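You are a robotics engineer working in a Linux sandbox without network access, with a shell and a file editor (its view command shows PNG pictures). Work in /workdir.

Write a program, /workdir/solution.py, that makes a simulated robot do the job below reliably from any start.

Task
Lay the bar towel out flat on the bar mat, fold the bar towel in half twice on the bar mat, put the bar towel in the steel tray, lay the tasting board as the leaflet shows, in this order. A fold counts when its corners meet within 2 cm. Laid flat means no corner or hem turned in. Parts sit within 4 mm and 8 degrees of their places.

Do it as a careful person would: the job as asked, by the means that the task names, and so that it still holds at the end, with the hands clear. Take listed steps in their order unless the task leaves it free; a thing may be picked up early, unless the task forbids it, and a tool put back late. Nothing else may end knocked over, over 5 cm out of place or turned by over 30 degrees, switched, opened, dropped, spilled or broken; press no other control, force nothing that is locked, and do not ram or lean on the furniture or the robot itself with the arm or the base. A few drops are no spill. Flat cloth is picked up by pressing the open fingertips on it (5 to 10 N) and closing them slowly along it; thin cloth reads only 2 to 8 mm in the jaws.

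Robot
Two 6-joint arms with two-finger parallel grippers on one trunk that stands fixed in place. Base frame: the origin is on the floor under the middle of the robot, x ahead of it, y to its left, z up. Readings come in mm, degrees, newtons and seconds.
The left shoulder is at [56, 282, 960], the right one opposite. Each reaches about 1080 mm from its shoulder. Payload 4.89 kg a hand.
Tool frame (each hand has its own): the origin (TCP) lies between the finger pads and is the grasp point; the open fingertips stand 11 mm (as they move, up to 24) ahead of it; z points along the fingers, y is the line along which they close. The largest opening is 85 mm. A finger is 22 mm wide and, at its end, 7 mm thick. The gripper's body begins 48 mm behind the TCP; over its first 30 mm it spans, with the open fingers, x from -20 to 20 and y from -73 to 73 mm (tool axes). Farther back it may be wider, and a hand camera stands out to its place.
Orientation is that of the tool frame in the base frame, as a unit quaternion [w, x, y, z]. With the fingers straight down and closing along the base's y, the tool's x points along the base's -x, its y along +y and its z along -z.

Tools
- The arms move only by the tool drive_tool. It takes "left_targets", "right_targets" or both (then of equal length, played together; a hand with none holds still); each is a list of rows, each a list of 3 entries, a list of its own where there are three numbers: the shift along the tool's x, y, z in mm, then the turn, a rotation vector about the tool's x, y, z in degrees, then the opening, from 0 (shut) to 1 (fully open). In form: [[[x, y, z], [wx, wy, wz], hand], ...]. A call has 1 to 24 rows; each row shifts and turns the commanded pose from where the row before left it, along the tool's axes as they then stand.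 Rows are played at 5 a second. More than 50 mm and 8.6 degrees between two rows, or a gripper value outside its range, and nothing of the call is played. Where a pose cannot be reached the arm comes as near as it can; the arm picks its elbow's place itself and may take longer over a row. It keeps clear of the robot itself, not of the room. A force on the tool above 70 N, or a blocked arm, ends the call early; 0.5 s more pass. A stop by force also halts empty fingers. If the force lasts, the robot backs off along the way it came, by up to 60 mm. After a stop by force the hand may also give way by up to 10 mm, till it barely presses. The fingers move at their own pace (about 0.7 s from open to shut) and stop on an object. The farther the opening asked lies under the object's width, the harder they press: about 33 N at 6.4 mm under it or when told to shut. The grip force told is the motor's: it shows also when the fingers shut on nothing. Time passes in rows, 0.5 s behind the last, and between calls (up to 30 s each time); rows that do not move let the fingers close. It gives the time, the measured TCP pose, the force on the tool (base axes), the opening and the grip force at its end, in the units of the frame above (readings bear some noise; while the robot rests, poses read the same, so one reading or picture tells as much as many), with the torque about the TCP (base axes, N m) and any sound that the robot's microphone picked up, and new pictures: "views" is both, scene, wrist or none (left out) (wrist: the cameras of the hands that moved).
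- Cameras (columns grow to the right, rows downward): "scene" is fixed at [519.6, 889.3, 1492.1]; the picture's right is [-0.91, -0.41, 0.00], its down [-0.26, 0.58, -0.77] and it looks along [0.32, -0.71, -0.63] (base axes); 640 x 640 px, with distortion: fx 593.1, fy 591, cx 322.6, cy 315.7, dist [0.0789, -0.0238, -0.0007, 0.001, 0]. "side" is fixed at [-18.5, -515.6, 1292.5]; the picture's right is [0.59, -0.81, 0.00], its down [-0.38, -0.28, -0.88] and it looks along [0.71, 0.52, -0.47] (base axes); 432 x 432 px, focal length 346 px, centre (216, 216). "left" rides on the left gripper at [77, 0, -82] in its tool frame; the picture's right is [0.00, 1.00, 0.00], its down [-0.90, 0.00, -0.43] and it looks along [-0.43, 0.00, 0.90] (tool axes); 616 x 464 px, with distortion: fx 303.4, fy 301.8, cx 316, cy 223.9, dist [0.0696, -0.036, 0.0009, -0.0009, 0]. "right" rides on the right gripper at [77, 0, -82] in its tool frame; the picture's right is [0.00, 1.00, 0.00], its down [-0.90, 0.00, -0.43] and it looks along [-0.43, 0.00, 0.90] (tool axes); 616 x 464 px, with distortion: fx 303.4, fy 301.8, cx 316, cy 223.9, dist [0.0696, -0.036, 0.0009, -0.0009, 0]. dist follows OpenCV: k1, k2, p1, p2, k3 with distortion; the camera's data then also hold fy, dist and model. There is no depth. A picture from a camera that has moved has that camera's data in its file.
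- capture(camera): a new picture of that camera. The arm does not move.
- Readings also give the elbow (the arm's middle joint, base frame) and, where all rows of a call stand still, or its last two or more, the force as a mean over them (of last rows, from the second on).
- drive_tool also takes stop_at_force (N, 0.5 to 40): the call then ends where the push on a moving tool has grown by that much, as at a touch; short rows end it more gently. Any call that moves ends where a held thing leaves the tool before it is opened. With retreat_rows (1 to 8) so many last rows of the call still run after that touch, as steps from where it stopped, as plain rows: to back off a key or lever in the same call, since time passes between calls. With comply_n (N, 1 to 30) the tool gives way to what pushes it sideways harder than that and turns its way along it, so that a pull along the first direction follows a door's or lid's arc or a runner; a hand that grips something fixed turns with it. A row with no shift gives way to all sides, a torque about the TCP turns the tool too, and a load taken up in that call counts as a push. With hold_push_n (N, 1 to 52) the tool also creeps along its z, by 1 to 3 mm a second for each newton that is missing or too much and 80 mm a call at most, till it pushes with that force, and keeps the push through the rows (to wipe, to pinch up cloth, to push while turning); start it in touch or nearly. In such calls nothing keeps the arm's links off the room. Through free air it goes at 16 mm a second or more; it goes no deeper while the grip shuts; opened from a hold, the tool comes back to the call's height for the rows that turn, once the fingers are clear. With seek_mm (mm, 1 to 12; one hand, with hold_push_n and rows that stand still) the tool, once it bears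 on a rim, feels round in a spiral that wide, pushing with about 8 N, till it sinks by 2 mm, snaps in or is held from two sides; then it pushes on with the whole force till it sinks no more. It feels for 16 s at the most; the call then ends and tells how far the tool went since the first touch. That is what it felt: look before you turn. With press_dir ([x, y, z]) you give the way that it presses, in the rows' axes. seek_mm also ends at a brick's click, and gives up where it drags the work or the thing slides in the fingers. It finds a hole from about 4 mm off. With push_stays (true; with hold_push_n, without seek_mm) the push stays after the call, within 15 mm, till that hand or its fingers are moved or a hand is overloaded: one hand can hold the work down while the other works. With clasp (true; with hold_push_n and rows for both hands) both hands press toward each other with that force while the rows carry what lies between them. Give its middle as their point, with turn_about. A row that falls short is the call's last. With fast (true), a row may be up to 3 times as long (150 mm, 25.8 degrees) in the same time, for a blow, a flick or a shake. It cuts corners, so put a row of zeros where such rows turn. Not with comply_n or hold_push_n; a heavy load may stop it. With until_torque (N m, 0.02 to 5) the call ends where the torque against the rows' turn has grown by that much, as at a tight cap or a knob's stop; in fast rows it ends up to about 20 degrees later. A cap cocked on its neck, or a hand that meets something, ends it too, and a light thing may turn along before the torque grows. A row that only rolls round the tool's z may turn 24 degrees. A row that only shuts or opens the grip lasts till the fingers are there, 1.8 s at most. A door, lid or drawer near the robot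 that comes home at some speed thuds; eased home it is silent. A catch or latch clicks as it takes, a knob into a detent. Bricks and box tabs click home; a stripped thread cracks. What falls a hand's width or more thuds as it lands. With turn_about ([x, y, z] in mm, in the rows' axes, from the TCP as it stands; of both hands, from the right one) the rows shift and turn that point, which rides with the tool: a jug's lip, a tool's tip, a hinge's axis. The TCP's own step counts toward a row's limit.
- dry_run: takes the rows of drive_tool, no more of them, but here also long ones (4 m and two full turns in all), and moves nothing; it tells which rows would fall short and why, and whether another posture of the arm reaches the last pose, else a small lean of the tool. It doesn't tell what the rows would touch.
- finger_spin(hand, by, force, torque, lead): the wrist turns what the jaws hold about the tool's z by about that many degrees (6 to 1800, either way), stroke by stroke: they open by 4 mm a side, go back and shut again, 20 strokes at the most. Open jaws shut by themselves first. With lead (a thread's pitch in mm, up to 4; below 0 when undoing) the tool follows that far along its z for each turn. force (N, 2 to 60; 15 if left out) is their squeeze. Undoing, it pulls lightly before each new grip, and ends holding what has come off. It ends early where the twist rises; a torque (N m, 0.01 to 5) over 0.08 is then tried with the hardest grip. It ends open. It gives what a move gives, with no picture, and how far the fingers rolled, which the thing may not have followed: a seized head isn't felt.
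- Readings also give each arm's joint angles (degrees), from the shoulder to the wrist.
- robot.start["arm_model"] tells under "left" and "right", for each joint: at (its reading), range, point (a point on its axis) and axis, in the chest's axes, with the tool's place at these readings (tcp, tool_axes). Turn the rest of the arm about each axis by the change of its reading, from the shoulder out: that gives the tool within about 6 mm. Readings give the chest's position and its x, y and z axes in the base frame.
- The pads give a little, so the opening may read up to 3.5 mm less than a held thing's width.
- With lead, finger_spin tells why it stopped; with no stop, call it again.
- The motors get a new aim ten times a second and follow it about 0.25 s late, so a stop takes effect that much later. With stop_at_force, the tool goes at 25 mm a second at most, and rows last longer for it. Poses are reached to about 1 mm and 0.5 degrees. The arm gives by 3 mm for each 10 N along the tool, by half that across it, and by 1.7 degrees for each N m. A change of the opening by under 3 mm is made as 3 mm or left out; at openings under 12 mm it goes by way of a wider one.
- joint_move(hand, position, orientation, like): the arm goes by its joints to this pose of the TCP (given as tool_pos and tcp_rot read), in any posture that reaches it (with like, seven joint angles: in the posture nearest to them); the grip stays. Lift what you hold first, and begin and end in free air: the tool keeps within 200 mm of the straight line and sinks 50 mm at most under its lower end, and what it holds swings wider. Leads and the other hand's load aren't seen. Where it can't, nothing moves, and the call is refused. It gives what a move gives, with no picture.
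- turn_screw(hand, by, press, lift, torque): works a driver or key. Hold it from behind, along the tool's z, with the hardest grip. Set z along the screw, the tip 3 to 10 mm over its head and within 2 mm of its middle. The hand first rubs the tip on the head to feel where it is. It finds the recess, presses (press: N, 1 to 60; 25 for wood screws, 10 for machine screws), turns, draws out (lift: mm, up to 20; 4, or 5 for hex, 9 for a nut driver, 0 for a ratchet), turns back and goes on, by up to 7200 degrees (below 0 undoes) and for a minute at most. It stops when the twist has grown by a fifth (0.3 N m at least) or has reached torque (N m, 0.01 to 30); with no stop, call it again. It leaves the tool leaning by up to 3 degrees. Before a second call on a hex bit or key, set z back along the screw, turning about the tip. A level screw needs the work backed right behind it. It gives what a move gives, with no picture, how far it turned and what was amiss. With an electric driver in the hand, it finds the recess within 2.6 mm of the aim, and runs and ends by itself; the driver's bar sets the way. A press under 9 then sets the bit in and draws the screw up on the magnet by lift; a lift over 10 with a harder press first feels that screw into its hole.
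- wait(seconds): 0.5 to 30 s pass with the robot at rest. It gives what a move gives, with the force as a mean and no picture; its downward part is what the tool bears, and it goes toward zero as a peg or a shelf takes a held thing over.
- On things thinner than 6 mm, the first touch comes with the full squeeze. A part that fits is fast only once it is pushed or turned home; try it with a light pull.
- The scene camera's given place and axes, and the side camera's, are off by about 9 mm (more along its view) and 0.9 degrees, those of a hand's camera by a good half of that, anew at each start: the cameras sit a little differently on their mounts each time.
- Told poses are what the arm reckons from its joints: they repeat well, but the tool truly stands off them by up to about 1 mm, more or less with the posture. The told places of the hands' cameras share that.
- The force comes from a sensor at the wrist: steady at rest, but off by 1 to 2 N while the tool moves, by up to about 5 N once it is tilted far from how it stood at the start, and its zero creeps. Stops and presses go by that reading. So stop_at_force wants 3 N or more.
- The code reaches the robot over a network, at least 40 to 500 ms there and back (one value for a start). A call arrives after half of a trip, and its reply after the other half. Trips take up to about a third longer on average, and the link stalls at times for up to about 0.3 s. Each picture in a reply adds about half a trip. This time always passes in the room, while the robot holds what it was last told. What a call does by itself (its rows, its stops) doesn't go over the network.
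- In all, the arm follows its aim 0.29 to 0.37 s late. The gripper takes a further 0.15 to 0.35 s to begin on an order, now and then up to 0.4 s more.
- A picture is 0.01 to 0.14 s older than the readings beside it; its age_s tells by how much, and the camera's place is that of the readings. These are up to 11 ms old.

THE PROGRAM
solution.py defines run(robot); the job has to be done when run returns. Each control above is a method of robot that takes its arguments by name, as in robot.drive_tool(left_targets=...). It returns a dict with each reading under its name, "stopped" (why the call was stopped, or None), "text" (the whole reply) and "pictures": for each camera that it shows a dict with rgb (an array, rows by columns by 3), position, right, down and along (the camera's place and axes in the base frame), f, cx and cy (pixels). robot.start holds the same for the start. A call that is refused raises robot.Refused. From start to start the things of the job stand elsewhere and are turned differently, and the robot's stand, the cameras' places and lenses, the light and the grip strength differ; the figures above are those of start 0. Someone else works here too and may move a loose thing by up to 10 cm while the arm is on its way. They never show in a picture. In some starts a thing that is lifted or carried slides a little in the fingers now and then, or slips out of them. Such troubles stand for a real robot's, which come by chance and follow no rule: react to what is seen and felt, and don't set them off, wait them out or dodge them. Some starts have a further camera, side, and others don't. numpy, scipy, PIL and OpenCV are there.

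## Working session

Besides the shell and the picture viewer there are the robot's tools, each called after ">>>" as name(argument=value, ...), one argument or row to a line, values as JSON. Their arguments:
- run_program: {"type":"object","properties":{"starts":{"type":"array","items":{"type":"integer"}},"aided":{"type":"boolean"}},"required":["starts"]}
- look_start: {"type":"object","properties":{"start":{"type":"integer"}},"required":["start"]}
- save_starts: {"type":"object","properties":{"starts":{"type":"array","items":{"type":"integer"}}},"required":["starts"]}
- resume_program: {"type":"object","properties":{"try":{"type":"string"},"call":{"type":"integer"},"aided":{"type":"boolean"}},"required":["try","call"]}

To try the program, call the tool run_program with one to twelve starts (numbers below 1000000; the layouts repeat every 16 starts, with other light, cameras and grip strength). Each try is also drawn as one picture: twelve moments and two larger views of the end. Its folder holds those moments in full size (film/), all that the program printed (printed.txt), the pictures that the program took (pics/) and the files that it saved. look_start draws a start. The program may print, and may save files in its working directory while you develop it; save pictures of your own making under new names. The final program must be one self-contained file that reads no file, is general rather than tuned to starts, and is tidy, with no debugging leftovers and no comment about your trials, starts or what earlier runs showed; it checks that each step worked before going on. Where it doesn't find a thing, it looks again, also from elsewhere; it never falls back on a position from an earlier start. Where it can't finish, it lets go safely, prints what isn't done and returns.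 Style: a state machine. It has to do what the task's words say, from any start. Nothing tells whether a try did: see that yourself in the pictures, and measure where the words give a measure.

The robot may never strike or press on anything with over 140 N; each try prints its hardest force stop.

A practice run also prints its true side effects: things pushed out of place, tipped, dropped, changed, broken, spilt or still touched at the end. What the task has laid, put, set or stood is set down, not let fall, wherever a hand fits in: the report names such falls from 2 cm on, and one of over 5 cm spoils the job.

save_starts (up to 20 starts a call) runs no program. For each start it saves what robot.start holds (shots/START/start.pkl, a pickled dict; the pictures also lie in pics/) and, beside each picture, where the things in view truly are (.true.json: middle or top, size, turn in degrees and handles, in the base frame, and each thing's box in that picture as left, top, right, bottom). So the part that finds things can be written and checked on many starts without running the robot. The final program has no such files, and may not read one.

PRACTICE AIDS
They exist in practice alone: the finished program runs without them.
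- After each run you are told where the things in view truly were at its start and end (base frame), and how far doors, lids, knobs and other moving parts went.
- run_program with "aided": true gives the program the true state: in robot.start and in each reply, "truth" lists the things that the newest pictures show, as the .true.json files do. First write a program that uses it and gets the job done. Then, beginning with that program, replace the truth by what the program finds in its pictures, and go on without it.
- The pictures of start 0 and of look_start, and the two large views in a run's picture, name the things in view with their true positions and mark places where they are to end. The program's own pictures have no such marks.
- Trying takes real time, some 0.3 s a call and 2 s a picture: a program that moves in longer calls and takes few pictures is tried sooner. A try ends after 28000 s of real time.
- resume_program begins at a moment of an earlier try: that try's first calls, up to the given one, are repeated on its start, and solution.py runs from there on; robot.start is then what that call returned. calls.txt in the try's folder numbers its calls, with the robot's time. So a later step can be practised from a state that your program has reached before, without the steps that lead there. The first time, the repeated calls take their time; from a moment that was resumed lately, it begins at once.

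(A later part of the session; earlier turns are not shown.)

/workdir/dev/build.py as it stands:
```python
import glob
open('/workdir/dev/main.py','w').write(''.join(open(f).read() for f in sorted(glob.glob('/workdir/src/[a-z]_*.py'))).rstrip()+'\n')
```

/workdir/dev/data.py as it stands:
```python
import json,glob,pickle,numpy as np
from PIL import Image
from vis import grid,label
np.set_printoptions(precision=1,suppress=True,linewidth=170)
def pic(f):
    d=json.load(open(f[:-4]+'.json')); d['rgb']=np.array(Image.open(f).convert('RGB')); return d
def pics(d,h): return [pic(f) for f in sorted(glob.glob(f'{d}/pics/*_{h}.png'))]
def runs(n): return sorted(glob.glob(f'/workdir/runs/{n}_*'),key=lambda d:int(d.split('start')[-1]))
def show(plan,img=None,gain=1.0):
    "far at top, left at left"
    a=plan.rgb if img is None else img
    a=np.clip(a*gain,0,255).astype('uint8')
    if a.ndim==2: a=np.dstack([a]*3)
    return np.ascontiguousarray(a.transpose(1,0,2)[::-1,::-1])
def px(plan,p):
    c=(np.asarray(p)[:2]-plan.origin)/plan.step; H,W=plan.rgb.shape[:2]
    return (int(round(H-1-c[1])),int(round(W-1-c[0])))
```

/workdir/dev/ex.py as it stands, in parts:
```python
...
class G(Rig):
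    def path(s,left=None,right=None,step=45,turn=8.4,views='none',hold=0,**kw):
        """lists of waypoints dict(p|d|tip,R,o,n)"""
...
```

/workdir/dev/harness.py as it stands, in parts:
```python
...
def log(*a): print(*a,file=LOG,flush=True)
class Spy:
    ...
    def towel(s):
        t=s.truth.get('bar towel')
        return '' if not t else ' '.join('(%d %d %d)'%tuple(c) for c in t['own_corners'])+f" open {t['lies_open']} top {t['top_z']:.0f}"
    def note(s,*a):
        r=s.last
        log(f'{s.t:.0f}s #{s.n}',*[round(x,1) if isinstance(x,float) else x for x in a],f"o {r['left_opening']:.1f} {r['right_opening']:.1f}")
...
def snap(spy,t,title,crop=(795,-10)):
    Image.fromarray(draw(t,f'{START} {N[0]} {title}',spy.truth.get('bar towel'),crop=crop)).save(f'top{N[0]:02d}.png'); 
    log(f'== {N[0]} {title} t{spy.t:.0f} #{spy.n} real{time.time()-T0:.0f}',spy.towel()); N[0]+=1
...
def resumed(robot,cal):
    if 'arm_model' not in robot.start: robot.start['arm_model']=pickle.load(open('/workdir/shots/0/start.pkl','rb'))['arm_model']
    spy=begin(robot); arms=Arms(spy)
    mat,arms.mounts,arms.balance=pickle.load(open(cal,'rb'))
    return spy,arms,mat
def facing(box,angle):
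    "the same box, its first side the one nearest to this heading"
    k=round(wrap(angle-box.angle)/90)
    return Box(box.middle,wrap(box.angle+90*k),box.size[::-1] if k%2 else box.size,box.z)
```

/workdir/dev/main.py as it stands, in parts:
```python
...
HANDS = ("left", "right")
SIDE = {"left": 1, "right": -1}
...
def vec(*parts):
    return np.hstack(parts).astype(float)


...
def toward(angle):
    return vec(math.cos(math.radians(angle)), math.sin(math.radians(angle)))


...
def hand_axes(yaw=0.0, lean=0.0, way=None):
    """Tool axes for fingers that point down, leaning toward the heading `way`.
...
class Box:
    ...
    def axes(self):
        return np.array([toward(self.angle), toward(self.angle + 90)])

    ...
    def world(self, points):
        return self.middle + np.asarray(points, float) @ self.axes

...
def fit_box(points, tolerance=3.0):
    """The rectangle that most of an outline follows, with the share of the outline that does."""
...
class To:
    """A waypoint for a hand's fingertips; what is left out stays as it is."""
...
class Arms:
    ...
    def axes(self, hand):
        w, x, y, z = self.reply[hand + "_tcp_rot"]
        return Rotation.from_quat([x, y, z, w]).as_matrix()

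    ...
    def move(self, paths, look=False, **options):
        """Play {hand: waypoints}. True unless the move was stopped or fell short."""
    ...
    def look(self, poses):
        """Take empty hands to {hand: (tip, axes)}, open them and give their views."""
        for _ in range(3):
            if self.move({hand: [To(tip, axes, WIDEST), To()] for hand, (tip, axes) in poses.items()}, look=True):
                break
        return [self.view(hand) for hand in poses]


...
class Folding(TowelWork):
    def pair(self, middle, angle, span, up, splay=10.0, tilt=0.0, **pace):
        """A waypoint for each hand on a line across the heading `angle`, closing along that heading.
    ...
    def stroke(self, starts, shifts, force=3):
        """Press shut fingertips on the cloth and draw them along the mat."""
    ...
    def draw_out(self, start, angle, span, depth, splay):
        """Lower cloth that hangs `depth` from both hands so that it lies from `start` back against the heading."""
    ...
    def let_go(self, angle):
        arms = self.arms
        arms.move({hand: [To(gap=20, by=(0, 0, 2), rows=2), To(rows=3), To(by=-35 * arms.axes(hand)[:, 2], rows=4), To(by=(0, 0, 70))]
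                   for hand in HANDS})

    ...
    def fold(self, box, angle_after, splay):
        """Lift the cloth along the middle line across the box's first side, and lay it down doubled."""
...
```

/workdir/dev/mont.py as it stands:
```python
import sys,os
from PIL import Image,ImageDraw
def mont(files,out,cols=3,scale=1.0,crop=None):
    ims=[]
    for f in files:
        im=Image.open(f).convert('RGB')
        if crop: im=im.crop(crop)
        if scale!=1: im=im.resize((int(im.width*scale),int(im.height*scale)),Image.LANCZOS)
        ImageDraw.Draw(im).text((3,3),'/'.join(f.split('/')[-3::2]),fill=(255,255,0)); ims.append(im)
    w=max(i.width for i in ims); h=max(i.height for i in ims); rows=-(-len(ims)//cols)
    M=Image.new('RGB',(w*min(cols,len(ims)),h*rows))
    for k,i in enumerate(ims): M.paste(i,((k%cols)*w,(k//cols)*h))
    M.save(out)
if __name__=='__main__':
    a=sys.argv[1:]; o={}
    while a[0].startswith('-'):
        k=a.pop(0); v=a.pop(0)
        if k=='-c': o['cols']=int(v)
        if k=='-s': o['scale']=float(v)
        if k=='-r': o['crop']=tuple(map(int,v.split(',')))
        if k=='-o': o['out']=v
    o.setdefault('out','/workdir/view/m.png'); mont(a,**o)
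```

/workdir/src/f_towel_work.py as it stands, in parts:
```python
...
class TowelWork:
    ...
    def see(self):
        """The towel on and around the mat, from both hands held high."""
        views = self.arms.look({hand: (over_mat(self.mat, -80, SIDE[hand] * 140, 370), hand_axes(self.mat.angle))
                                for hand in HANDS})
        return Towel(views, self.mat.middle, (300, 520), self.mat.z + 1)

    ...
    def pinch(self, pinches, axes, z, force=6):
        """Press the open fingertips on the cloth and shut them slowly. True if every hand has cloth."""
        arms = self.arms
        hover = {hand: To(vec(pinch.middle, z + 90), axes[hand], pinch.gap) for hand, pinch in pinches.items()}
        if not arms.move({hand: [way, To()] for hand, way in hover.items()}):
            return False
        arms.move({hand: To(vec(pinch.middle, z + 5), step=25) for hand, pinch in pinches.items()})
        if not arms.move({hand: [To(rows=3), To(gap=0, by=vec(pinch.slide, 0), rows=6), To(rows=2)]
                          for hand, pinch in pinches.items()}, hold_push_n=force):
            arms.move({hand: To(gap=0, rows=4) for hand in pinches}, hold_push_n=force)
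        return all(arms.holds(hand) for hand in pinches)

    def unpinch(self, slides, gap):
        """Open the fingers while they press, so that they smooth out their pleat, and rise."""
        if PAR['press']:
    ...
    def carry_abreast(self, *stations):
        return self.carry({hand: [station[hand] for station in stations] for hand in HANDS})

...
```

>>> resume_program(
  try="012_start65",
  call=61,
  aided=true,
)

```text
start 65: the program ran to its end; ended at 212 s after 13 calls; force stops 0; side effects: bar towel is still touched; picture: runs/015_start65/film.png
truly, at the start (base frame, mm): bar towel middle [945.0, -341.0, 761.0], its own corners [[885.0, -362.0, 741.0], [950.0, -431.0, 759.0], [985.0, -422.0, 744.0], [872.0, -274.0, 741.0]], 20% lying open; bar mat top [800.0, -10.0, 744.0], turned -90.0 degrees; towel tray top [725.0, -375.0, 744.0], turned -90.0 degrees; yellow taster glass middle [930.0, 329.0, 776.0], turned -81.0 degrees; yellow name block middle [849.0, 390.0, 756.0], turned -112.0 degrees; red taster glass middle [944.0, 486.0, 776.0], turned -79.0 degrees; red name block middle [800.0, 247.0, 756.0], turned -99.0 degrees; black taster glass middle [954.0, 247.0, 776.0], turned -100.0 degrees; black name block middle [843.0, 460.0, 756.0], turned -49.0 degrees; blue taster glass middle [951.0, 413.0, 776.0], turned -109.0 degrees; blue name block middle [820.0, 312.0, 756.0], turned -109.0 degrees; steel tray middle [725.0, -375.0, 751.0], turned -90.0 degrees
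truly, at the end (base frame, mm): bar towel middle [786.0, -11.0, 761.0], its own corners [[906.0, -42.0, 748.0], [749.0, 110.0, 749.0], [787.0, 127.0, 745.0], [919.0, -49.0, 750.0]], 43% lying open; bar mat top [800.0, -10.0, 744.0], turned -90.0 degrees; towel tray top [725.0, -375.0, 744.0], turned -90.0 degrees; yellow taster glass middle [930.0, 329.0, 776.0], turned -81.0 degrees; yellow name block middle [849.0, 390.0, 756.0], turned -112.0 degrees; red taster glass middle [944.0, 486.0, 776.0], turned -79.0 degrees; red name block middle [800.0, 247.0, 756.0], turned -99.0 degrees; black taster glass middle [954.0, 247.0, 776.0], turned -100.0 degrees; black name block middle [843.0, 460.0, 756.0], turned -49.0 degrees; blue taster glass middle [951.0, 413.0, 776.0], turned -109.0 degrees; blue name block middle [820.0, 312.0, 756.0], turned -109.0 degrees; steel tray middle [725.0, -375.0, 751.0], turned -90.0 degrees; wheat beer can middle [1145.0, -100.0, 797.0], turned -105.0 degrees; tasting board middle [705.0, 370.0, 755.0], turned -90.0 degrees; wheat beer can middle [1145.0, -182.0, 797.0], turned -88.0 degrees; leaflet middle [1115.0, 355.0, 873.0], turned -96.0 degrees
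```

```bash
cd /workdir; cat runs/015_start65/log.txt; python3 dev/mont.py -c 3 -s 0.8 runs/015_start65/top0[12].png $(ls runs/015_start65/pics/*left.png | tail -1)  $(ls runs/015_start65/pics/*right.png | tail -2) $(ls runs/015_start65/pics/*scene.png | tail -1)
```

```text
== 0 start t163 #1 real61 (937 -171 745) (966 77 747) (631 109 745) (619 -149 745) open 0.98 top 761
Box(middle=array([792., -32.]), angle=np.float64(-4.187037174086299), size=array([337., 258.]), z=0.0)
177s #4 crease True o 2.3 7.1
179s #5 lifted o 2.3 2.3
186s #7 laid True o 2.3 2.3
== 1 fold1 t193 #9 real215 (923 -31 766) (739 135 749) (768 147 745) (929 -39 747) open 0.53 top 766
Box(middle=array([792.,  -3.]), angle=np.float64(-47.26930573529094), size=array([265., 171.]), z=0.0)
211s #12 crease True o 7.6 7.1
   !! 13 stopped in row 4 (left hand): the held thing left the tool; the commanded pose is now the measured onels: cannot access 'runs/015_start65/pics/*scene.png': No such file or directory
```

View /workdir/view/m.png

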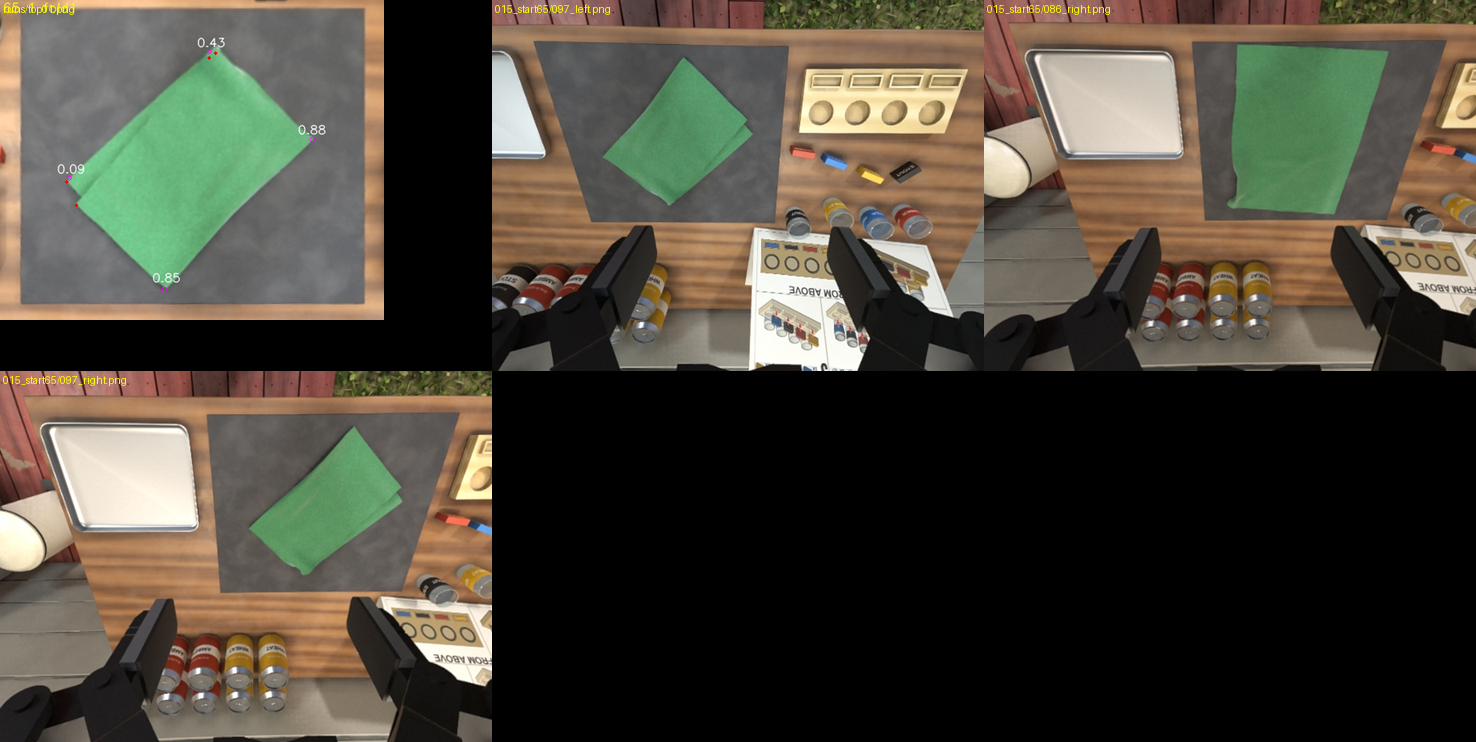

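```bash
cd /workdir; cat runs/015_start65/spy.txt; python3 dev/mont.py -c 2 -s 1.3 runs/015_start65/film/11*.png; python3 - <<'E'
from PIL import Image
im=Image.open('/workdir/runs/015_start65/film.png'); print(im.size)
w,h=im.size; im.crop((0,h-640,w,h)).save('/workdir/view/m.png')
E
```

```text
1 162.8 drive_tool l [ 721.  129. 1135.] o85.3 g0 f[-1. -0.  0.] r [ 721. -152. 1135.] o85.3 g0 f[ 0.  1. -0.] 
2 166.7 drive_tool l [807.  83. 856.] o46.4 g0 f[-1. -1.  1.] r [ 790. -148.  856.] o45.6 g0 f[-0.  0.  0.] 
3 168.2 drive_tool l [808.  82. 773.] o46.4 g0 f[ 0. -0.  1.] r [ 790. -147.  772.] o45.6 g0 f[0. 0. 0.] 
4 176.7 drive_tool l [809.  81. 769.] o2.3 g24 f[ 2. -0.  7.] r [ 791. -147.  770.] o7.1 g4 f[-1. -0.  6.] 
5 179.3 drive_tool l [807.  83. 931.] o2.3 g24 f[-1.  0. -1.] r [ 791. -147.  932.] o2.3 g28 f[ 0.  0. -0.] 
6 184.8 drive_tool l [667.  38. 801.] o2.3 g24 f[-0.  0.  1.] r [ 830. -126.  802.] o2.3 g29 f[1. 0. 0.] 
7 186.1 drive_tool l [644.  16. 775.] o2.3 g24 f[-0. -0.  1.] r [ 809. -148.  776.] o2.3 g28 f[ 0. -0.  0.] 
8 189.1 drive_tool l [632.   4. 877.] o20.4 g0 f[-1.  0.  1.] r [ 796. -160.  878.] o20.4 g0 f[0. 0. 0.] 
9 193.4 drive_tool l [ 720.  130. 1136.] o85.3 g0 f[-0. -1.  0.] r [ 721. -151. 1135.] o85.3 g0 f[0. 0. 0.] 
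10 198.8 drive_tool l [849.  48. 856.] o46.4 g0 f[-1. -1. -0.] r [736. -56. 857.] o45.1 g0 f[0. 0. 1.] 
11 200.4 drive_tool l [849.  51. 771.] o46.4 g0 f[-0.  1. -0.] r [736. -54. 775.] o46.0 g2 f[ 1.  3. 10.] 
12 210.7 drive_tool l [848.  48. 771.] o7.6 g3 f[-2. -1.  9.] r [735. -53. 772.] o7.1 g7 f[-1.  1.  6.] 
13 211.8 drive_tool l [848.  50. 821.] o0.0 g23 f[-1. -1. -0.] r [736. -55. 823.] o2.1 g29 f[0. 0. 0.] stopped in row 4 (left hand): the held thing left the tool; the commanded pose is now the measured one
(1280, 1000)
```

View /workdir/view/m.png

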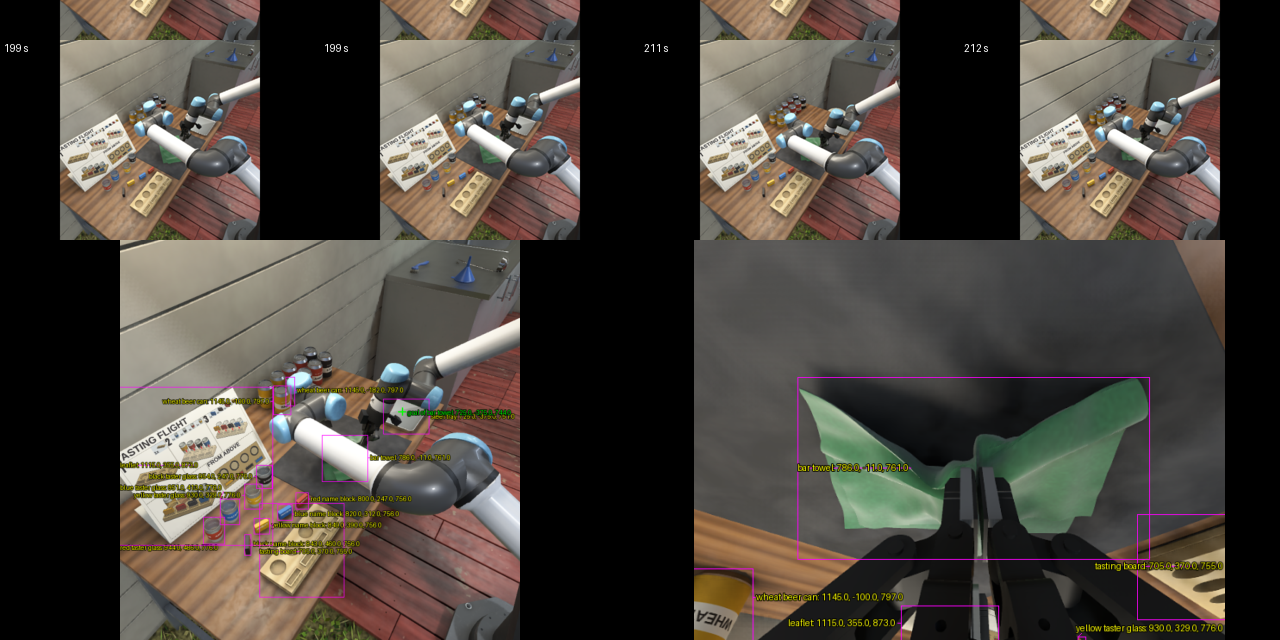

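```bash
cd /workdir; python3 - <<'E'
s=open('src/f_towel_work.py').read()
s=s.replace("""        if not arms.move({hand: [To(rows=3), To(gap=0, by=vec(pinch.slide, 0), rows=6), To(rows=2)]
                          for hand, pinch in pinches.items()}, hold_push_n=force):
            arms.move({hand: To(gap=0, rows=4) for hand in pinches}, hold_push_n=force)
""","""        arms.move({hand: [To(rows=3), To(gap=0, by=vec(pinch.slide, 0), rows=6), To(rows=2)]
                   for hand, pinch in pinches.items()}, hold_push_n=force)
        for _ in range(4):
            if all(arms.reply[hand + "_grip_force"] > 15 for hand in pinches):
                break
            arms.move({hand: [To(by=(0, 0, 1.0)), To(rows=3)] for hand in pinches})
""")
open('src/f_towel_work.py','w').write(s)
E
python3 dev/build.py; cat > solution.py <<'E'
import sys
sys.path.insert(0,'/workdir/dev')
from harness import *
def run(robot):
    spy,arms,mat=resumed(robot,'/workdir/runs/010_start65/cal.pkl')
    w=Folding(arms,mat)
    t=w.see(); snap(spy,t,'fold1')
    box=facing(fit_box(t.outline)[0],45); log(box)
    w.stroke({h:box.world((-box.size[0]/2+35,SIDE[h]*85)) for h in HANDS},{h:-box.axes[0]*14 for h in HANDS},force=2)
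    t=w.see(); snap(spy,t,'rolled')
    box=facing(fit_box(t.outline)[0],-45); log(box)
    if not w.fold(box,0,15): return
    t=w.see(); snap(spy,t,'fold2')
    box=facing(fit_box(t.outline)[0],0); log(box)
E
```

```text
(no output)
```

>>> resume_program(
  try="012_start65",
  call=69,
  aided=true,
)

```text
start 65: the program ran to its end; ended at 238 s after 15 calls; force stops 0; side effects: none; picture: runs/016_start65/film.png
truly, at the start (base frame, mm): bar towel middle [945.0, -341.0, 761.0], its own corners [[885.0, -362.0, 741.0], [950.0, -431.0, 759.0], [985.0, -422.0, 744.0], [872.0, -274.0, 741.0]], 20% lying open; bar mat top [800.0, -10.0, 744.0], turned -90.0 degrees; towel tray top [725.0, -375.0, 744.0], turned -90.0 degrees; yellow taster glass middle [930.0, 329.0, 776.0], turned -81.0 degrees; yellow name block middle [849.0, 390.0, 756.0], turned -112.0 degrees; red taster glass middle [944.0, 486.0, 776.0], turned -79.0 degrees; red name block middle [800.0, 247.0, 756.0], turned -99.0 degrees; black taster glass middle [954.0, 247.0, 776.0], turned -100.0 degrees; black name block middle [843.0, 460.0, 756.0], turned -49.0 degrees; blue taster glass middle [951.0, 413.0, 776.0], turned -109.0 degrees; blue name block middle [820.0, 312.0, 756.0], turned -109.0 degrees; steel tray middle [725.0, -375.0, 751.0], turned -90.0 degrees
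truly, at the end (base frame, mm): bar towel middle [783.0, -4.0, 756.0], its own corners [[842.0, 47.0, 752.0], [798.0, 65.0, 745.0], [846.0, 85.0, 745.0], [845.0, 79.0, 752.0]], 25% lying open; bar mat top [800.0, -10.0, 744.0], turned -90.0 degrees; towel tray top [725.0, -375.0, 744.0], turned -90.0 degrees; yellow taster glass middle [930.0, 329.0, 776.0], turned -81.0 degrees; yellow name block middle [849.0, 390.0, 756.0], turned -112.0 degrees; red taster glass middle [944.0, 486.0, 776.0], turned -79.0 degrees; red name block middle [800.0, 247.0, 756.0], turned -99.0 degrees; black taster glass middle [954.0, 247.0, 776.0], turned -100.0 degrees; black name block middle [843.0, 460.0, 756.0], turned -49.0 degrees; blue taster glass middle [951.0, 413.0, 776.0], turned -109.0 degrees; blue name block middle [820.0, 312.0, 756.0], turned -109.0 degrees
```

```bash
cd /workdir; cat runs/016_start65/log.txt runs/016_start65/spy.txt; python3 dev/mont.py -c 3 -s 1 runs/016_start65/top0*.png
```

```text
== 0 fold1 t193 #1 real11 (929 -39 749) (751 140 750) (741 143 745) (922 -40 748) open 0.52 top 758
Box(middle=array([785.,  -6.]), angle=np.float64(45.89498132928213), size=array([167., 263.]), z=0.0)
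== 1 rolled t204 #5 real50 (920 -46 753) (745 130 748) (741 143 745) (921 -40 749) open 0.52 top 760
Box(middle=array([782.,  -8.]), angle=np.float64(-42.77435236316711), size=array([262., 169.]), z=0.0)
223s #11 crease True o 2.7 2.1
225s #12 lifted o 2.7 1.7
231s #13 laid True o 2.7 1.7
== 2 fold2 t238 #15 real248 (842 47 752) (798 65 745) (846 85 745) (845 79 752) open 0.25 top 787
Box(middle=array([787.,   1.]), angle=np.float64(5.025990103691527), size=array([136., 157.]), z=0.0)
1 193.2 drive_tool l [ 721.  130. 1135.] o85.3 g0 f[-1. -0. -0.] r [ 721. -152. 1135.] o85.3 g0 f[ 0.  0. -0.] 
2 197.0 drive_tool l [690.  17. 771.] o0.0 g23 f[-0.  0.  0.] r [ 813. -101.  771.] o0.0 g23 f[0. 0. 1.] 
3 199.5 drive_tool l [681.   8. 769.] o0.0 g22 f[1. 2. 2.] r [ 803. -111.  770.] o0.0 g23 f[1. 1. 1.] 
4 201.0 drive_tool l [680.   8. 868.] o0.0 g23 f[-1. -0. -0.] r [ 803. -111.  869.] o0.0 g23 f[-0.  0.  0.] 
5 203.5 drive_tool l [ 722.  128. 1136.] o84.8 g0 f[-1. -0.  0.] r [ 722. -150. 1136.] o85.3 g0 f[0. 1. 0.] 
6 208.1 drive_tool l [835.  49. 856.] o46.0 g0 f[-1. -0. -0.] r [729. -64. 857.] o45.6 g0 f[0. 0. 0.] 
7 209.6 drive_tool l [835.  49. 772.] o46.0 g0 f[-1. -1. -1.] r [730. -64. 770.] o45.6 g0 f[0. 1. 1.] 
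8 217.9 drive_tool l [834.  48. 770.] o6.3 g5 f[-3.  0.  6.] r [731. -64. 771.] o2.1 g26 f[-0. -0.  6.] 
9 219.5 drive_tool l [834.  48. 770.] o6.1 g4 f[-3. -0.  5.] r [731. -64. 771.] o2.1 g26 f[-0. -0.  6.] 
10 221.0 drive_tool l [834.  48. 770.] o6.1 g3 f[-2. -0.  3.] r [731. -64. 772.] o2.1 g26 f[ 0. -1.  4.] 
11 223.2 drive_tool l [834.  48. 770.] o2.7 g29 f[-2. -1.  2.] r [731. -64. 772.] o2.1 g26 f[ 1. -1.  3.] 
12 225.4 drive_tool l [834.  48. 896.] o2.7 g28 f[-1. -0. -0.] r [731. -64. 896.] o1.7 g25 f[0. 0. 0.] 
13 230.9 drive_tool l [721.  66. 775.] o2.7 g29 f[-0. -1.  1.] r [721. -87. 774.] o1.7 g25 f[1. 1. 0.] 
14 234.7 drive_tool l [704.  76. 876.] o19.5 g0 f[-2. -0. -0.] r [704. -97. 876.] o19.5 g0 f[1. 0. 0.] 
15 238.0 drive_tool l [ 721.  130. 1135.] o84.8 g0 f[-1. -0. -0.] r [ 721. -152. 1135.] o84.8 g0 f[ 0.  0. -0.] 
```

View /workdir/view/m.png

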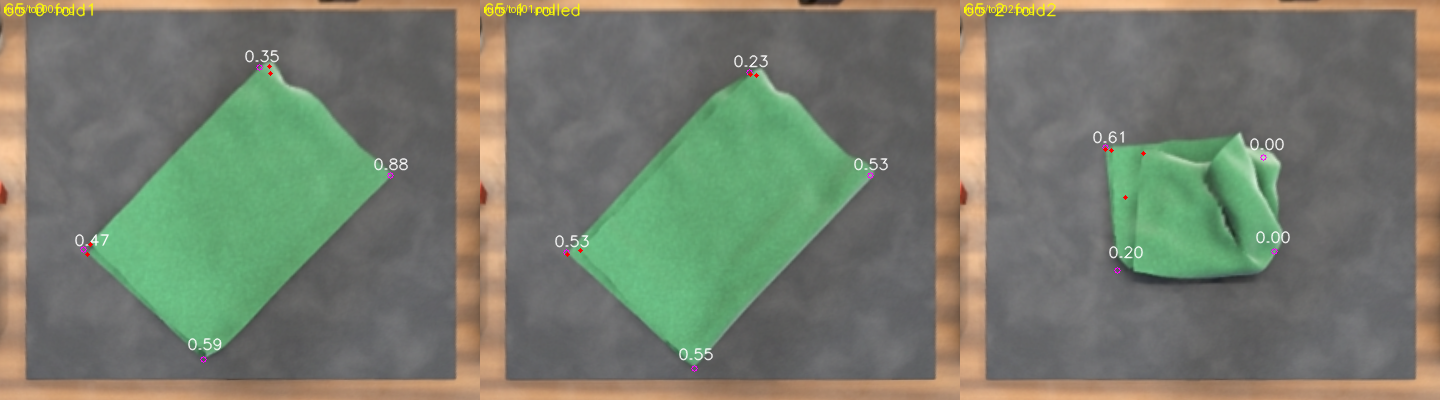

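```bash
cd /workdir; cat > solution.py <<'E'
import sys
sys.path.insert(0,'/workdir/dev')
from harness import *
def run(robot):
    spy,arms,mat=resumed(robot,'/workdir/runs/010_start65/cal.pkl')
    w=Folding(arms,mat)
    t=w.see(); snap(spy,t,'rolled')
    box=facing(fit_box(t.outline)[0],-45); log(box)
    def both(f,**k): return arms.move({h:f(h) for h in HANDS},**k)
    span=box.size[1]-28
    P=w.pair(box.middle,box.angle,span,60,12,gap=62); Q=w.pair(box.middle,box.angle,span,8,12,step=25)
    both(lambda h:[P[h],To(),Q[h]])
    both(lambda h:[To(rows=3),To(gap=18,rows=5),To()],hold_push_n=5,look=True); spy.note('ruck')
    R=w.pair(box.middle,box.angle,span-24,12,12,gap=30,rows=2); S=w.pair(box.middle,box.angle,span-24,6,12,rows=2)
    both(lambda h:[To(by=(0,0,8),gap=26,rows=2),R[h],S[h],To()],look=True); spy.note('shifted')
    both(lambda h:[To(gap=0,rows=2),To(rows=3)],look=True); spy.note('shut')
    span-=24; depth=box.size[0]/2; hang=depth-20
    w.carry_abreast(w.pair(box.middle,box.angle,span,hang+20,12,step=20)); spy.note('lifted'); spy.capture(camera='left')
    start=mat.middle+(-20,0)+toward(0)*(depth/2+20)
    w.draw_out(start,0,span,hang,12); spy.note('laid'); w.let_go(0)
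    t=w.see(); snap(spy,t,'fold2')
E
```

```text
(no output)
```

>>> resume_program(
  try="016_start65",
  call=74,
  aided=true,
)

```text
start 65: the program ran to its end; ended at 246 s after 10 calls; force stops 0; side effects: none; picture: runs/017_start65/film.png
truly, at the start (base frame, mm): bar towel middle [945.0, -341.0, 761.0], its own corners [[885.0, -362.0, 741.0], [950.0, -431.0, 759.0], [985.0, -422.0, 744.0], [872.0, -274.0, 741.0]], 20% lying open; bar mat top [800.0, -10.0, 744.0], turned -90.0 degrees; towel tray top [725.0, -375.0, 744.0], turned -90.0 degrees; yellow taster glass middle [930.0, 329.0, 776.0], turned -81.0 degrees; yellow name block middle [849.0, 390.0, 756.0], turned -112.0 degrees; red taster glass middle [944.0, 486.0, 776.0], turned -79.0 degrees; red name block middle [800.0, 247.0, 756.0], turned -99.0 degrees; black taster glass middle [954.0, 247.0, 776.0], turned -100.0 degrees; black name block middle [843.0, 460.0, 756.0], turned -49.0 degrees; blue taster glass middle [951.0, 413.0, 776.0], turned -109.0 degrees; blue name block middle [820.0, 312.0, 756.0], turned -109.0 degrees; steel tray middle [725.0, -375.0, 751.0], turned -90.0 degrees
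truly, at the end (base frame, mm): bar towel middle [786.0, -16.0, 752.0], its own corners [[846.0, 52.0, 750.0], [824.0, 59.0, 745.0], [852.0, 72.0, 745.0], [851.0, 48.0, 749.0]], 26% lying open; bar mat top [800.0, -10.0, 744.0], turned -90.0 degrees; towel tray top [725.0, -375.0, 744.0], turned -90.0 degrees; yellow taster glass middle [930.0, 329.0, 776.0], turned -81.0 degrees; yellow name block middle [849.0, 390.0, 756.0], turned -112.0 degrees; red taster glass middle [944.0, 486.0, 776.0], turned -79.0 degrees; red name block middle [800.0, 247.0, 756.0], turned -99.0 degrees; black taster glass middle [954.0, 247.0, 776.0], turned -100.0 degrees; black name block middle [843.0, 460.0, 756.0], turned -49.0 degrees; blue taster glass middle [951.0, 413.0, 776.0], turned -109.0 degrees; blue name block middle [820.0, 312.0, 756.0], turned -109.0 degrees; steel tray middle [725.0, -375.0, 751.0], turned -90.0 degrees
```

```bash
cd /workdir; D=runs/017_start65; cat $D/log.txt $D/spy.txt; python3 dev/mont.py -c 4 -s 0.7 $(ls $D/pics/*left.png | tail -5 | head -4) $(ls $D/pics/*right.png | tail -4 | head -3)  $D/top01.png
```

```text
== 0 rolled t205 #1 real55 (920 -46 753) (745 130 748) (741 143 745) (921 -40 749) open 0.52 top 760
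Box(middle=array([782.,  -8.]), angle=np.float64(-42.74271141630334), size=array([262., 169.]), z=0.0)
215s #3 ruck o 18.1 17.2
218s #4 shifted o 30.9 30.4
226s #5 shut o 6.1 6.7
228s #6 lifted o 2.7 3.1
233s #8 laid o 2.7 3.6
== 1 fold2 t246 #10 real318 (846 52 750) (824 59 745) (852 72 745) (851 48 749) open 0.26 top 772
1 204.7 drive_tool l [ 721.  129. 1134.] o84.8 g0 f[-1. -1.  0.] r [ 721. -151. 1135.] o85.3 g0 f[1. 0. 0.] 
2 210.7 drive_tool l [836.  49. 774.] o61.9 g0 f[-1. -0.  1.] r [730. -64. 773.] o62.4 g0 f[0. 0. 1.] 
3 215.2 drive_tool l [836.  47. 770.] o18.1 g0 f[-2. -1.  5.] r [732. -62. 771.] o17.2 g2 f[2. 1. 6.] 
4 218.1 drive_tool l [825.  39. 771.] o30.9 g0 f[0. 1. 5.] r [738. -55. 770.] o30.4 g0 f[-0. -1.  5.] 
5 225.7 drive_tool l [826.  39. 772.] o6.1 g4 f[-0. -0.  6.] r [739. -55. 771.] o6.7 g21 f[1. 1. 5.] 
6 227.9 drive_tool l [826.  40. 892.] o2.7 g29 f[-1. -1. -0.] r [739. -55. 893.] o3.1 g29 f[ 0.  1. -0.] 
8 233.4 drive_tool l [724.  52. 776.] o2.7 g29 f[1. 0. 3.] r [725. -74. 777.] o3.6 g29 f[4. 0. 5.] 
9 242.8 drive_tool l [706.  60. 876.] o19.9 g0 f[-1.  1. -1.] r [707. -81. 876.] o20.4 g0 f[1. 0. 0.] 
10 246.1 drive_tool l [ 721.  129. 1135.] o85.3 g0 f[-0. -0. -0.] r [ 721. -152. 1134.] o84.8 g0 f[0. 1. 0.] 
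```

View /workdir/view/m.png

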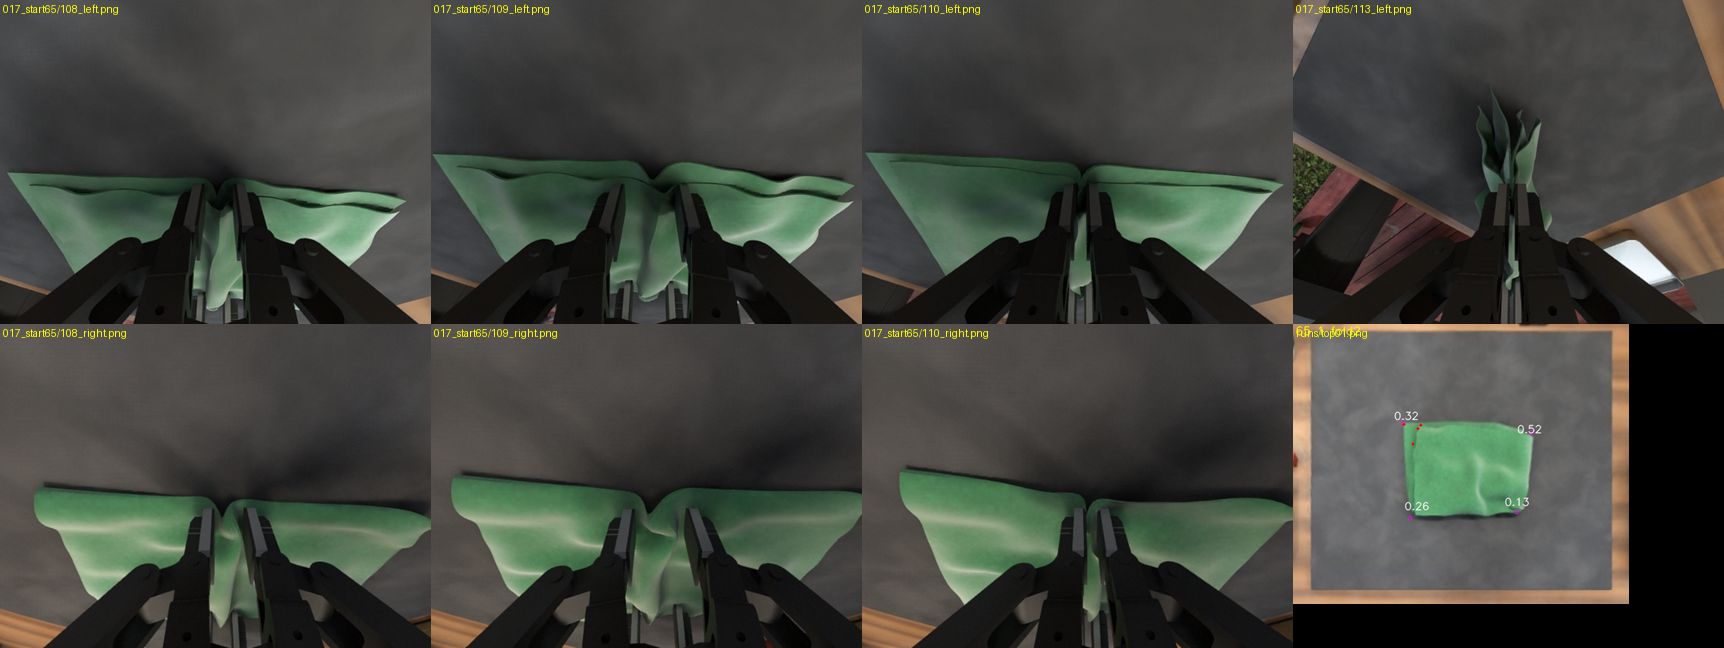

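```bash
cd /workdir; tail -2 runs/017_start65/calls.txt; cat > solution.py <<'E'
import sys
sys.path.insert(0,'/workdir/dev')
from harness import *
def run(robot):
    spy,arms,mat=resumed(robot,'/workdir/runs/010_start65/cal.pkl'); mat.z=744
    w=Folding(arms,mat)
    t=w.see(); snap(spy,t,'fold2')
    box=facing(fit_box(t.outline)[0],0); log(box)
    def both(f,**k): return arms.move({h:f(h) for h in HANDS},**k)
    span=box.size[1]-45
    mid=box.world((-box.size[0]/2+12,0)); a=box.axes[0]
    P=w.pair(mid,box.angle,span,60,10,3,gap=50); Q=w.pair(mid,box.angle,span,12,10,3,step=25)
    both(lambda h:[P[h],To(),Q[h]])
    both(lambda h:[To(rows=5)],hold_push_n=4,look=True)
    both(lambda h:[To(gap=20,by=vec(a*15,0),rows=5),To()],hold_push_n=4,look=True); spy.note('half')
    both(lambda h:[To(gap=0,by=vec(a*10,0),rows=3),To(rows=3)],hold_push_n=2); spy.note('shut')
    both(lambda h:[To(by=(0,0,3)),To(rows=4)],look=True); spy.note('shut')
    w.carry_abreast(w.pair(box.middle,0,span,140,15,0,step=20)); spy.note('up'); spy.capture(camera='left'); spy.capture(camera='right'); log(spy.towel())
    ok=w.draw_out(vec(797,-375),0,span,100,25); spy.note('in',ok)
    w.let_go(0)
    arms.move({'left':To(vec(700,130,1100),hand_axes())})
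    v=arms.look({'right':(vec(720,-375,920),hand_axes())}); log(spy.towel())
E
```

```text
83 242.8 s drive_tool
84 246.1 s drive_tool
```

>>> resume_program(
  try="017_start65",
  call=84,
  aided=true,
)

```text
start 65: the program ran to its end; ended at 279 s after 14 calls; force stops 0; side effects: none; picture: runs/018_start65/film.png
truly, at the start (base frame, mm): bar towel middle [945.0, -341.0, 761.0], its own corners [[885.0, -362.0, 741.0], [950.0, -431.0, 759.0], [985.0, -422.0, 744.0], [872.0, -274.0, 741.0]], 20% lying open; bar mat top [800.0, -10.0, 744.0], turned -90.0 degrees; towel tray top [725.0, -375.0, 744.0], turned -90.0 degrees; yellow taster glass middle [930.0, 329.0, 776.0], turned -81.0 degrees; yellow name block middle [849.0, 390.0, 756.0], turned -112.0 degrees; red taster glass middle [944.0, 486.0, 776.0], turned -79.0 degrees; red name block middle [800.0, 247.0, 756.0], turned -99.0 degrees; black taster glass middle [954.0, 247.0, 776.0], turned -100.0 degrees; black name block middle [843.0, 460.0, 756.0], turned -49.0 degrees; blue taster glass middle [951.0, 413.0, 776.0], turned -109.0 degrees; blue name block middle [820.0, 312.0, 756.0], turned -109.0 degrees; steel tray middle [725.0, -375.0, 751.0], turned -90.0 degrees
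truly, at the end (base frame, mm): bar towel middle [719.0, -381.0, 753.0], its own corners [[764.0, -306.0, 749.0], [723.0, -292.0, 745.0], [790.0, -311.0, 745.0], [785.0, -359.0, 745.0]], 26% lying open; bar mat top [800.0, -10.0, 744.0], turned -90.0 degrees; towel tray top [725.0, -375.0, 744.0], turned -90.0 degrees; yellow taster glass middle [930.0, 329.0, 776.0], turned -81.0 degrees; yellow name block middle [849.0, 390.0, 756.0], turned -112.0 degrees; red taster glass middle [944.0, 486.0, 776.0], turned -79.0 degrees; red name block middle [800.0, 247.0, 756.0], turned -99.0 degrees; black taster glass middle [954.0, 247.0, 776.0], turned -100.0 degrees; black name block middle [843.0, 460.0, 756.0], turned -49.0 degrees; blue taster glass middle [951.0, 413.0, 776.0], turned -109.0 degrees; blue name block middle [820.0, 312.0, 756.0], turned -109.0 degrees; steel tray middle [725.0, -375.0, 751.0], turned -90.0 degrees; tasting board middle [705.0, 370.0, 755.0], turned -90.0 degrees
```

```bash
cd /workdir; D=runs/018_start65; cat $D/log.txt $D/spy.txt; python3 dev/mont.py -c 4 -s 0.7 $(ls $D/pics/*left.png | tail -4) $(ls $D/pics/*right.png | tail -4 )
```

```text
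== 0 fold2 t247 #1 real258 (846 52 750) (824 59 745) (852 72 745) (851 48 749) open 0.26 top 772
Box(middle=array([789., -16.]), angle=np.float64(1.1915595120889577), size=array([131., 171.]), z=0.0)
255s #4 half o 19.5 18.9
257s #5 shut o 3.6 3.6
259s #6 shut o 3.1 3.6
261s #7 up o 3.1 3.6
(799 61 803) (775 58 776) (813 34 745) (804 9 755) open 0.09 top 913
269s #11 in True o 3.1 3.6
(764 -306 749) (723 -292 745) (790 -311 745) (785 -359 745) open 0.26 top 773
1 247.4 drive_tool l [ 721.  129. 1138.] o85.3 g0 f[ 0.  0. -1.] r [ 721. -151. 1138.] o84.8 g0 f[ 0.  1. -0.] 
2 251.5 drive_tool l [734.  50. 780.] o50.4 g0 f[-0.  0.  1.] r [734. -84. 780.] o50.0 g0 f[0. 1. 0.] 
3 253.2 drive_tool l [735.  49. 771.] o50.4 g0 f[-1. -0. -0.] r [734. -83. 772.] o49.6 g0 f[0. 1. 0.] 
4 255.2 drive_tool l [749.  48. 772.] o19.5 g1 f[-4. -0.  4.] r [749. -82. 771.] o18.9 g1 f[-3.  0.  5.] 
5 257.3 drive_tool l [759.  48. 773.] o3.6 g9 f[-2. -3.  2.] r [759. -81. 772.] o3.6 g29 f[-2.  2.  3.] 
6 259.0 drive_tool l [759.  49. 775.] o3.1 g8 f[-1. -1.  1.] r [759. -81. 774.] o3.6 g29 f[-0.  1.  0.] 
7 261.2 drive_tool l [789.  52. 907.] o3.1 g8 f[-0. -1. -1.] r [789. -86. 907.] o3.6 g29 f[ 0.  1. -1.] 
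10 267.1 drive_tool l [ 715. -301.  813.] o3.1 g7 f[-1. -3. -0.] r [ 718. -448.  813.] o3.6 g29 f[ 1.  3. -0.] 
11 268.8 drive_tool l [ 665. -301.  776.] o3.1 g7 f[-1. -3.  0.] r [ 667. -448.  775.] o3.6 g29 f[ 1.  3. -0.] 
12 271.7 drive_tool l [ 649. -286.  875.] o19.9 g0 f[-2.  0. -1.] r [ 651. -463.  875.] o20.4 g0 f[ 0.  1. -0.] 
13 275.1 drive_tool l [ 698.  129. 1126.] o19.9 g0 f[-0. -1. -0.] r [ 651. -463.  875.] o20.4 g0 f[ 0.  0. -0.] 
14 278.6 drive_tool l [ 698.  129. 1126.] o19.9 g0 f[-1. -1. -0.] r [ 720. -375.  944.] o85.3 g0 f[ 0.  1. -0.] 
```

View /workdir/view/m.png

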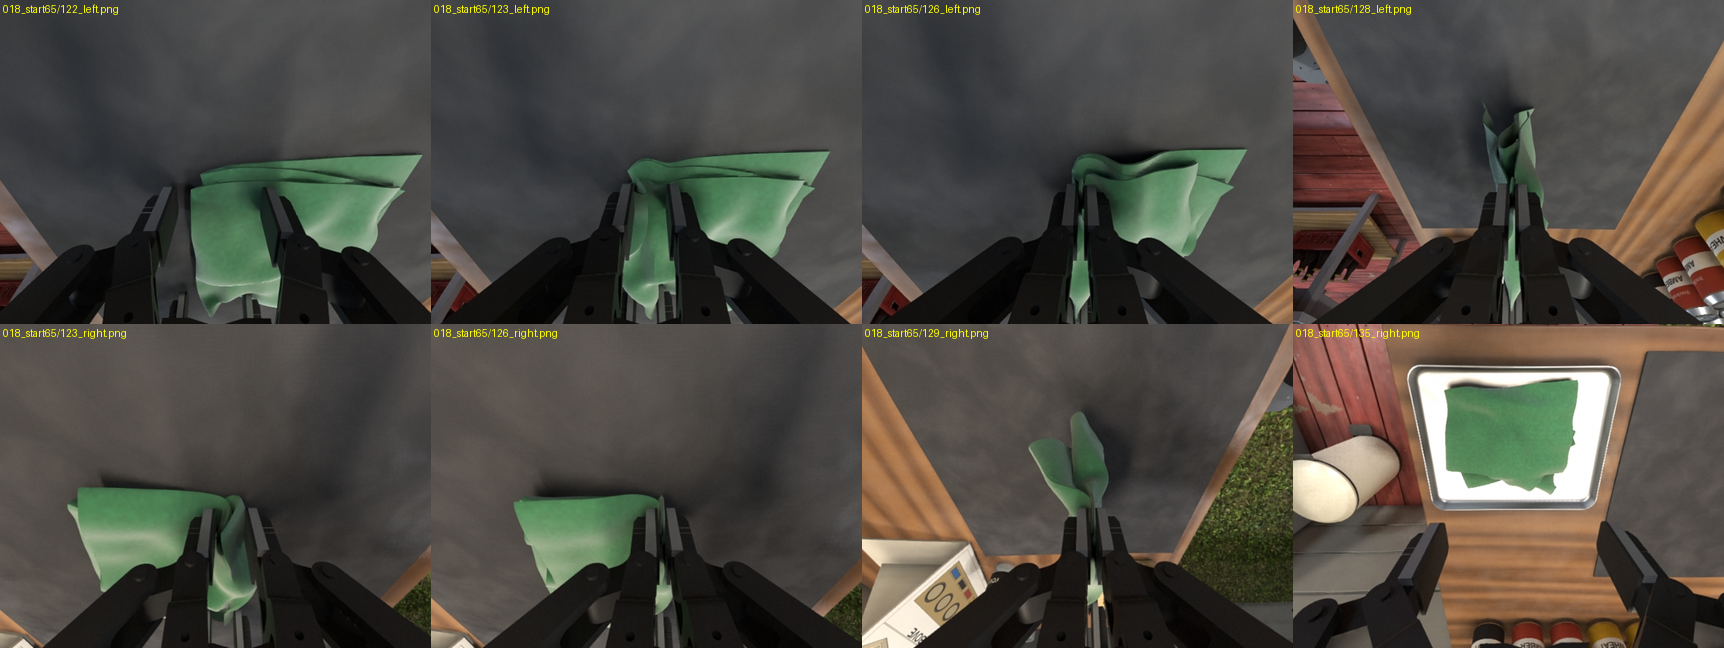

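```bash
cd /workdir; cat > solution.py <<'E'
import sys
sys.path.insert(0,'/workdir/dev')
from harness import *
def run(robot):
    spy,arms,mat=resumed(robot,'/workdir/runs/010_start65/cal.pkl'); mat.z=744
    w=Folding(arms,mat)
    t=w.see(); snap(spy,t,'fold2')
    box=facing(fit_box(t.outline)[0],0); log(box)
    def both(f,**k): return arms.move({h:f(h) for h in HANDS},**k)
    span=box.size[1]-40
    mid=box.world((box.size[0]/2-36,0)); a=box.axes[0]
    # outer (far) finger lower: the tool points toward the robot
    P=w.pair(mid,box.angle,span,50,4,-6,gap=70); Q=w.pair(mid+a*9,box.angle,span,8,4,-6,step=25)
    both(lambda h:[P[h],To(),Q[h]])
    both(lambda h:[To(rows=5)],hold_push_n=4,look=True)
    both(lambda h:[To(by=vec(-a*16,0),rows=3),To(gap=22,rows=5),To()],hold_push_n=4,look=True); spy.note('half')
    both(lambda h:[To(by=(0,0,2)),To(gap=0),To(rows=3)],look=True); spy.note('shut')
    w.carry_abreast(w.pair(mid,0,span,130,10,0,step=20)); spy.note('up'); spy.capture(camera='left'); spy.capture(camera='right'); log(spy.towel())
    s=vec(665,-375)
    w.carry_abreast(w.pair(s,0,span,140,25,0,step=30),w.pair(s,0,span,110,25,0,rows=3),w.pair(s+(15,0),0,span,85,25,0,step=12),w.pair(s+(60,0),0,span,45,25,10,step=12),w.pair(s+(100,0),0,span,12,25,15,step=12)); spy.note('in')
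    w.let_go(0)
    arms.move({'left':To(vec(700,130,1100),hand_axes())})
    v=arms.look({'right':(vec(720,-375,920),hand_axes())}); log(spy.towel())
E
```

```text
(no output)
```

>>> resume_program(
  try="017_start65",
  call=84,
  aided=true,
)

```text
start 65: the program ran to its end; ended at 280 s after 13 calls; force stops 0; side effects: none; picture: runs/019_start65/film.png
truly, at the start (base frame, mm): bar towel middle [945.0, -341.0, 761.0], its own corners [[885.0, -362.0, 741.0], [950.0, -431.0, 759.0], [985.0, -422.0, 744.0], [872.0, -274.0, 741.0]], 20% lying open; bar mat top [800.0, -10.0, 744.0], turned -90.0 degrees; towel tray top [725.0, -375.0, 744.0], turned -90.0 degrees; yellow taster glass middle [930.0, 329.0, 776.0], turned -81.0 degrees; yellow name block middle [849.0, 390.0, 756.0], turned -112.0 degrees; red taster glass middle [944.0, 486.0, 776.0], turned -79.0 degrees; red name block middle [800.0, 247.0, 756.0], turned -99.0 degrees; black taster glass middle [954.0, 247.0, 776.0], turned -100.0 degrees; black name block middle [843.0, 460.0, 756.0], turned -49.0 degrees; blue taster glass middle [951.0, 413.0, 776.0], turned -109.0 degrees; blue name block middle [820.0, 312.0, 756.0], turned -109.0 degrees; steel tray middle [725.0, -375.0, 751.0], turned -90.0 degrees
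truly, at the end (base frame, mm): bar towel middle [738.0, -390.0, 752.0], its own corners [[802.0, -325.0, 754.0], [734.0, -383.0, 745.0], [805.0, -305.0, 745.0], [805.0, -328.0, 746.0]], 26% lying open; bar mat top [800.0, -10.0, 744.0], turned -90.0 degrees; towel tray top [725.0, -375.0, 744.0], turned -90.0 degrees; yellow taster glass middle [930.0, 329.0, 776.0], turned -81.0 degrees; yellow name block middle [849.0, 390.0, 756.0], turned -112.0 degrees; red taster glass middle [944.0, 486.0, 776.0], turned -79.0 degrees; red name block middle [800.0, 247.0, 756.0], turned -99.0 degrees; black taster glass middle [954.0, 247.0, 776.0], turned -100.0 degrees; black name block middle [843.0, 460.0, 756.0], turned -49.0 degrees; blue taster glass middle [951.0, 413.0, 776.0], turned -109.0 degrees; blue name block middle [820.0, 312.0, 756.0], turned -109.0 degrees; steel tray middle [725.0, -375.0, 751.0], turned -90.0 degrees; tasting board middle [705.0, 370.0, 755.0], turned -90.0 degrees
```

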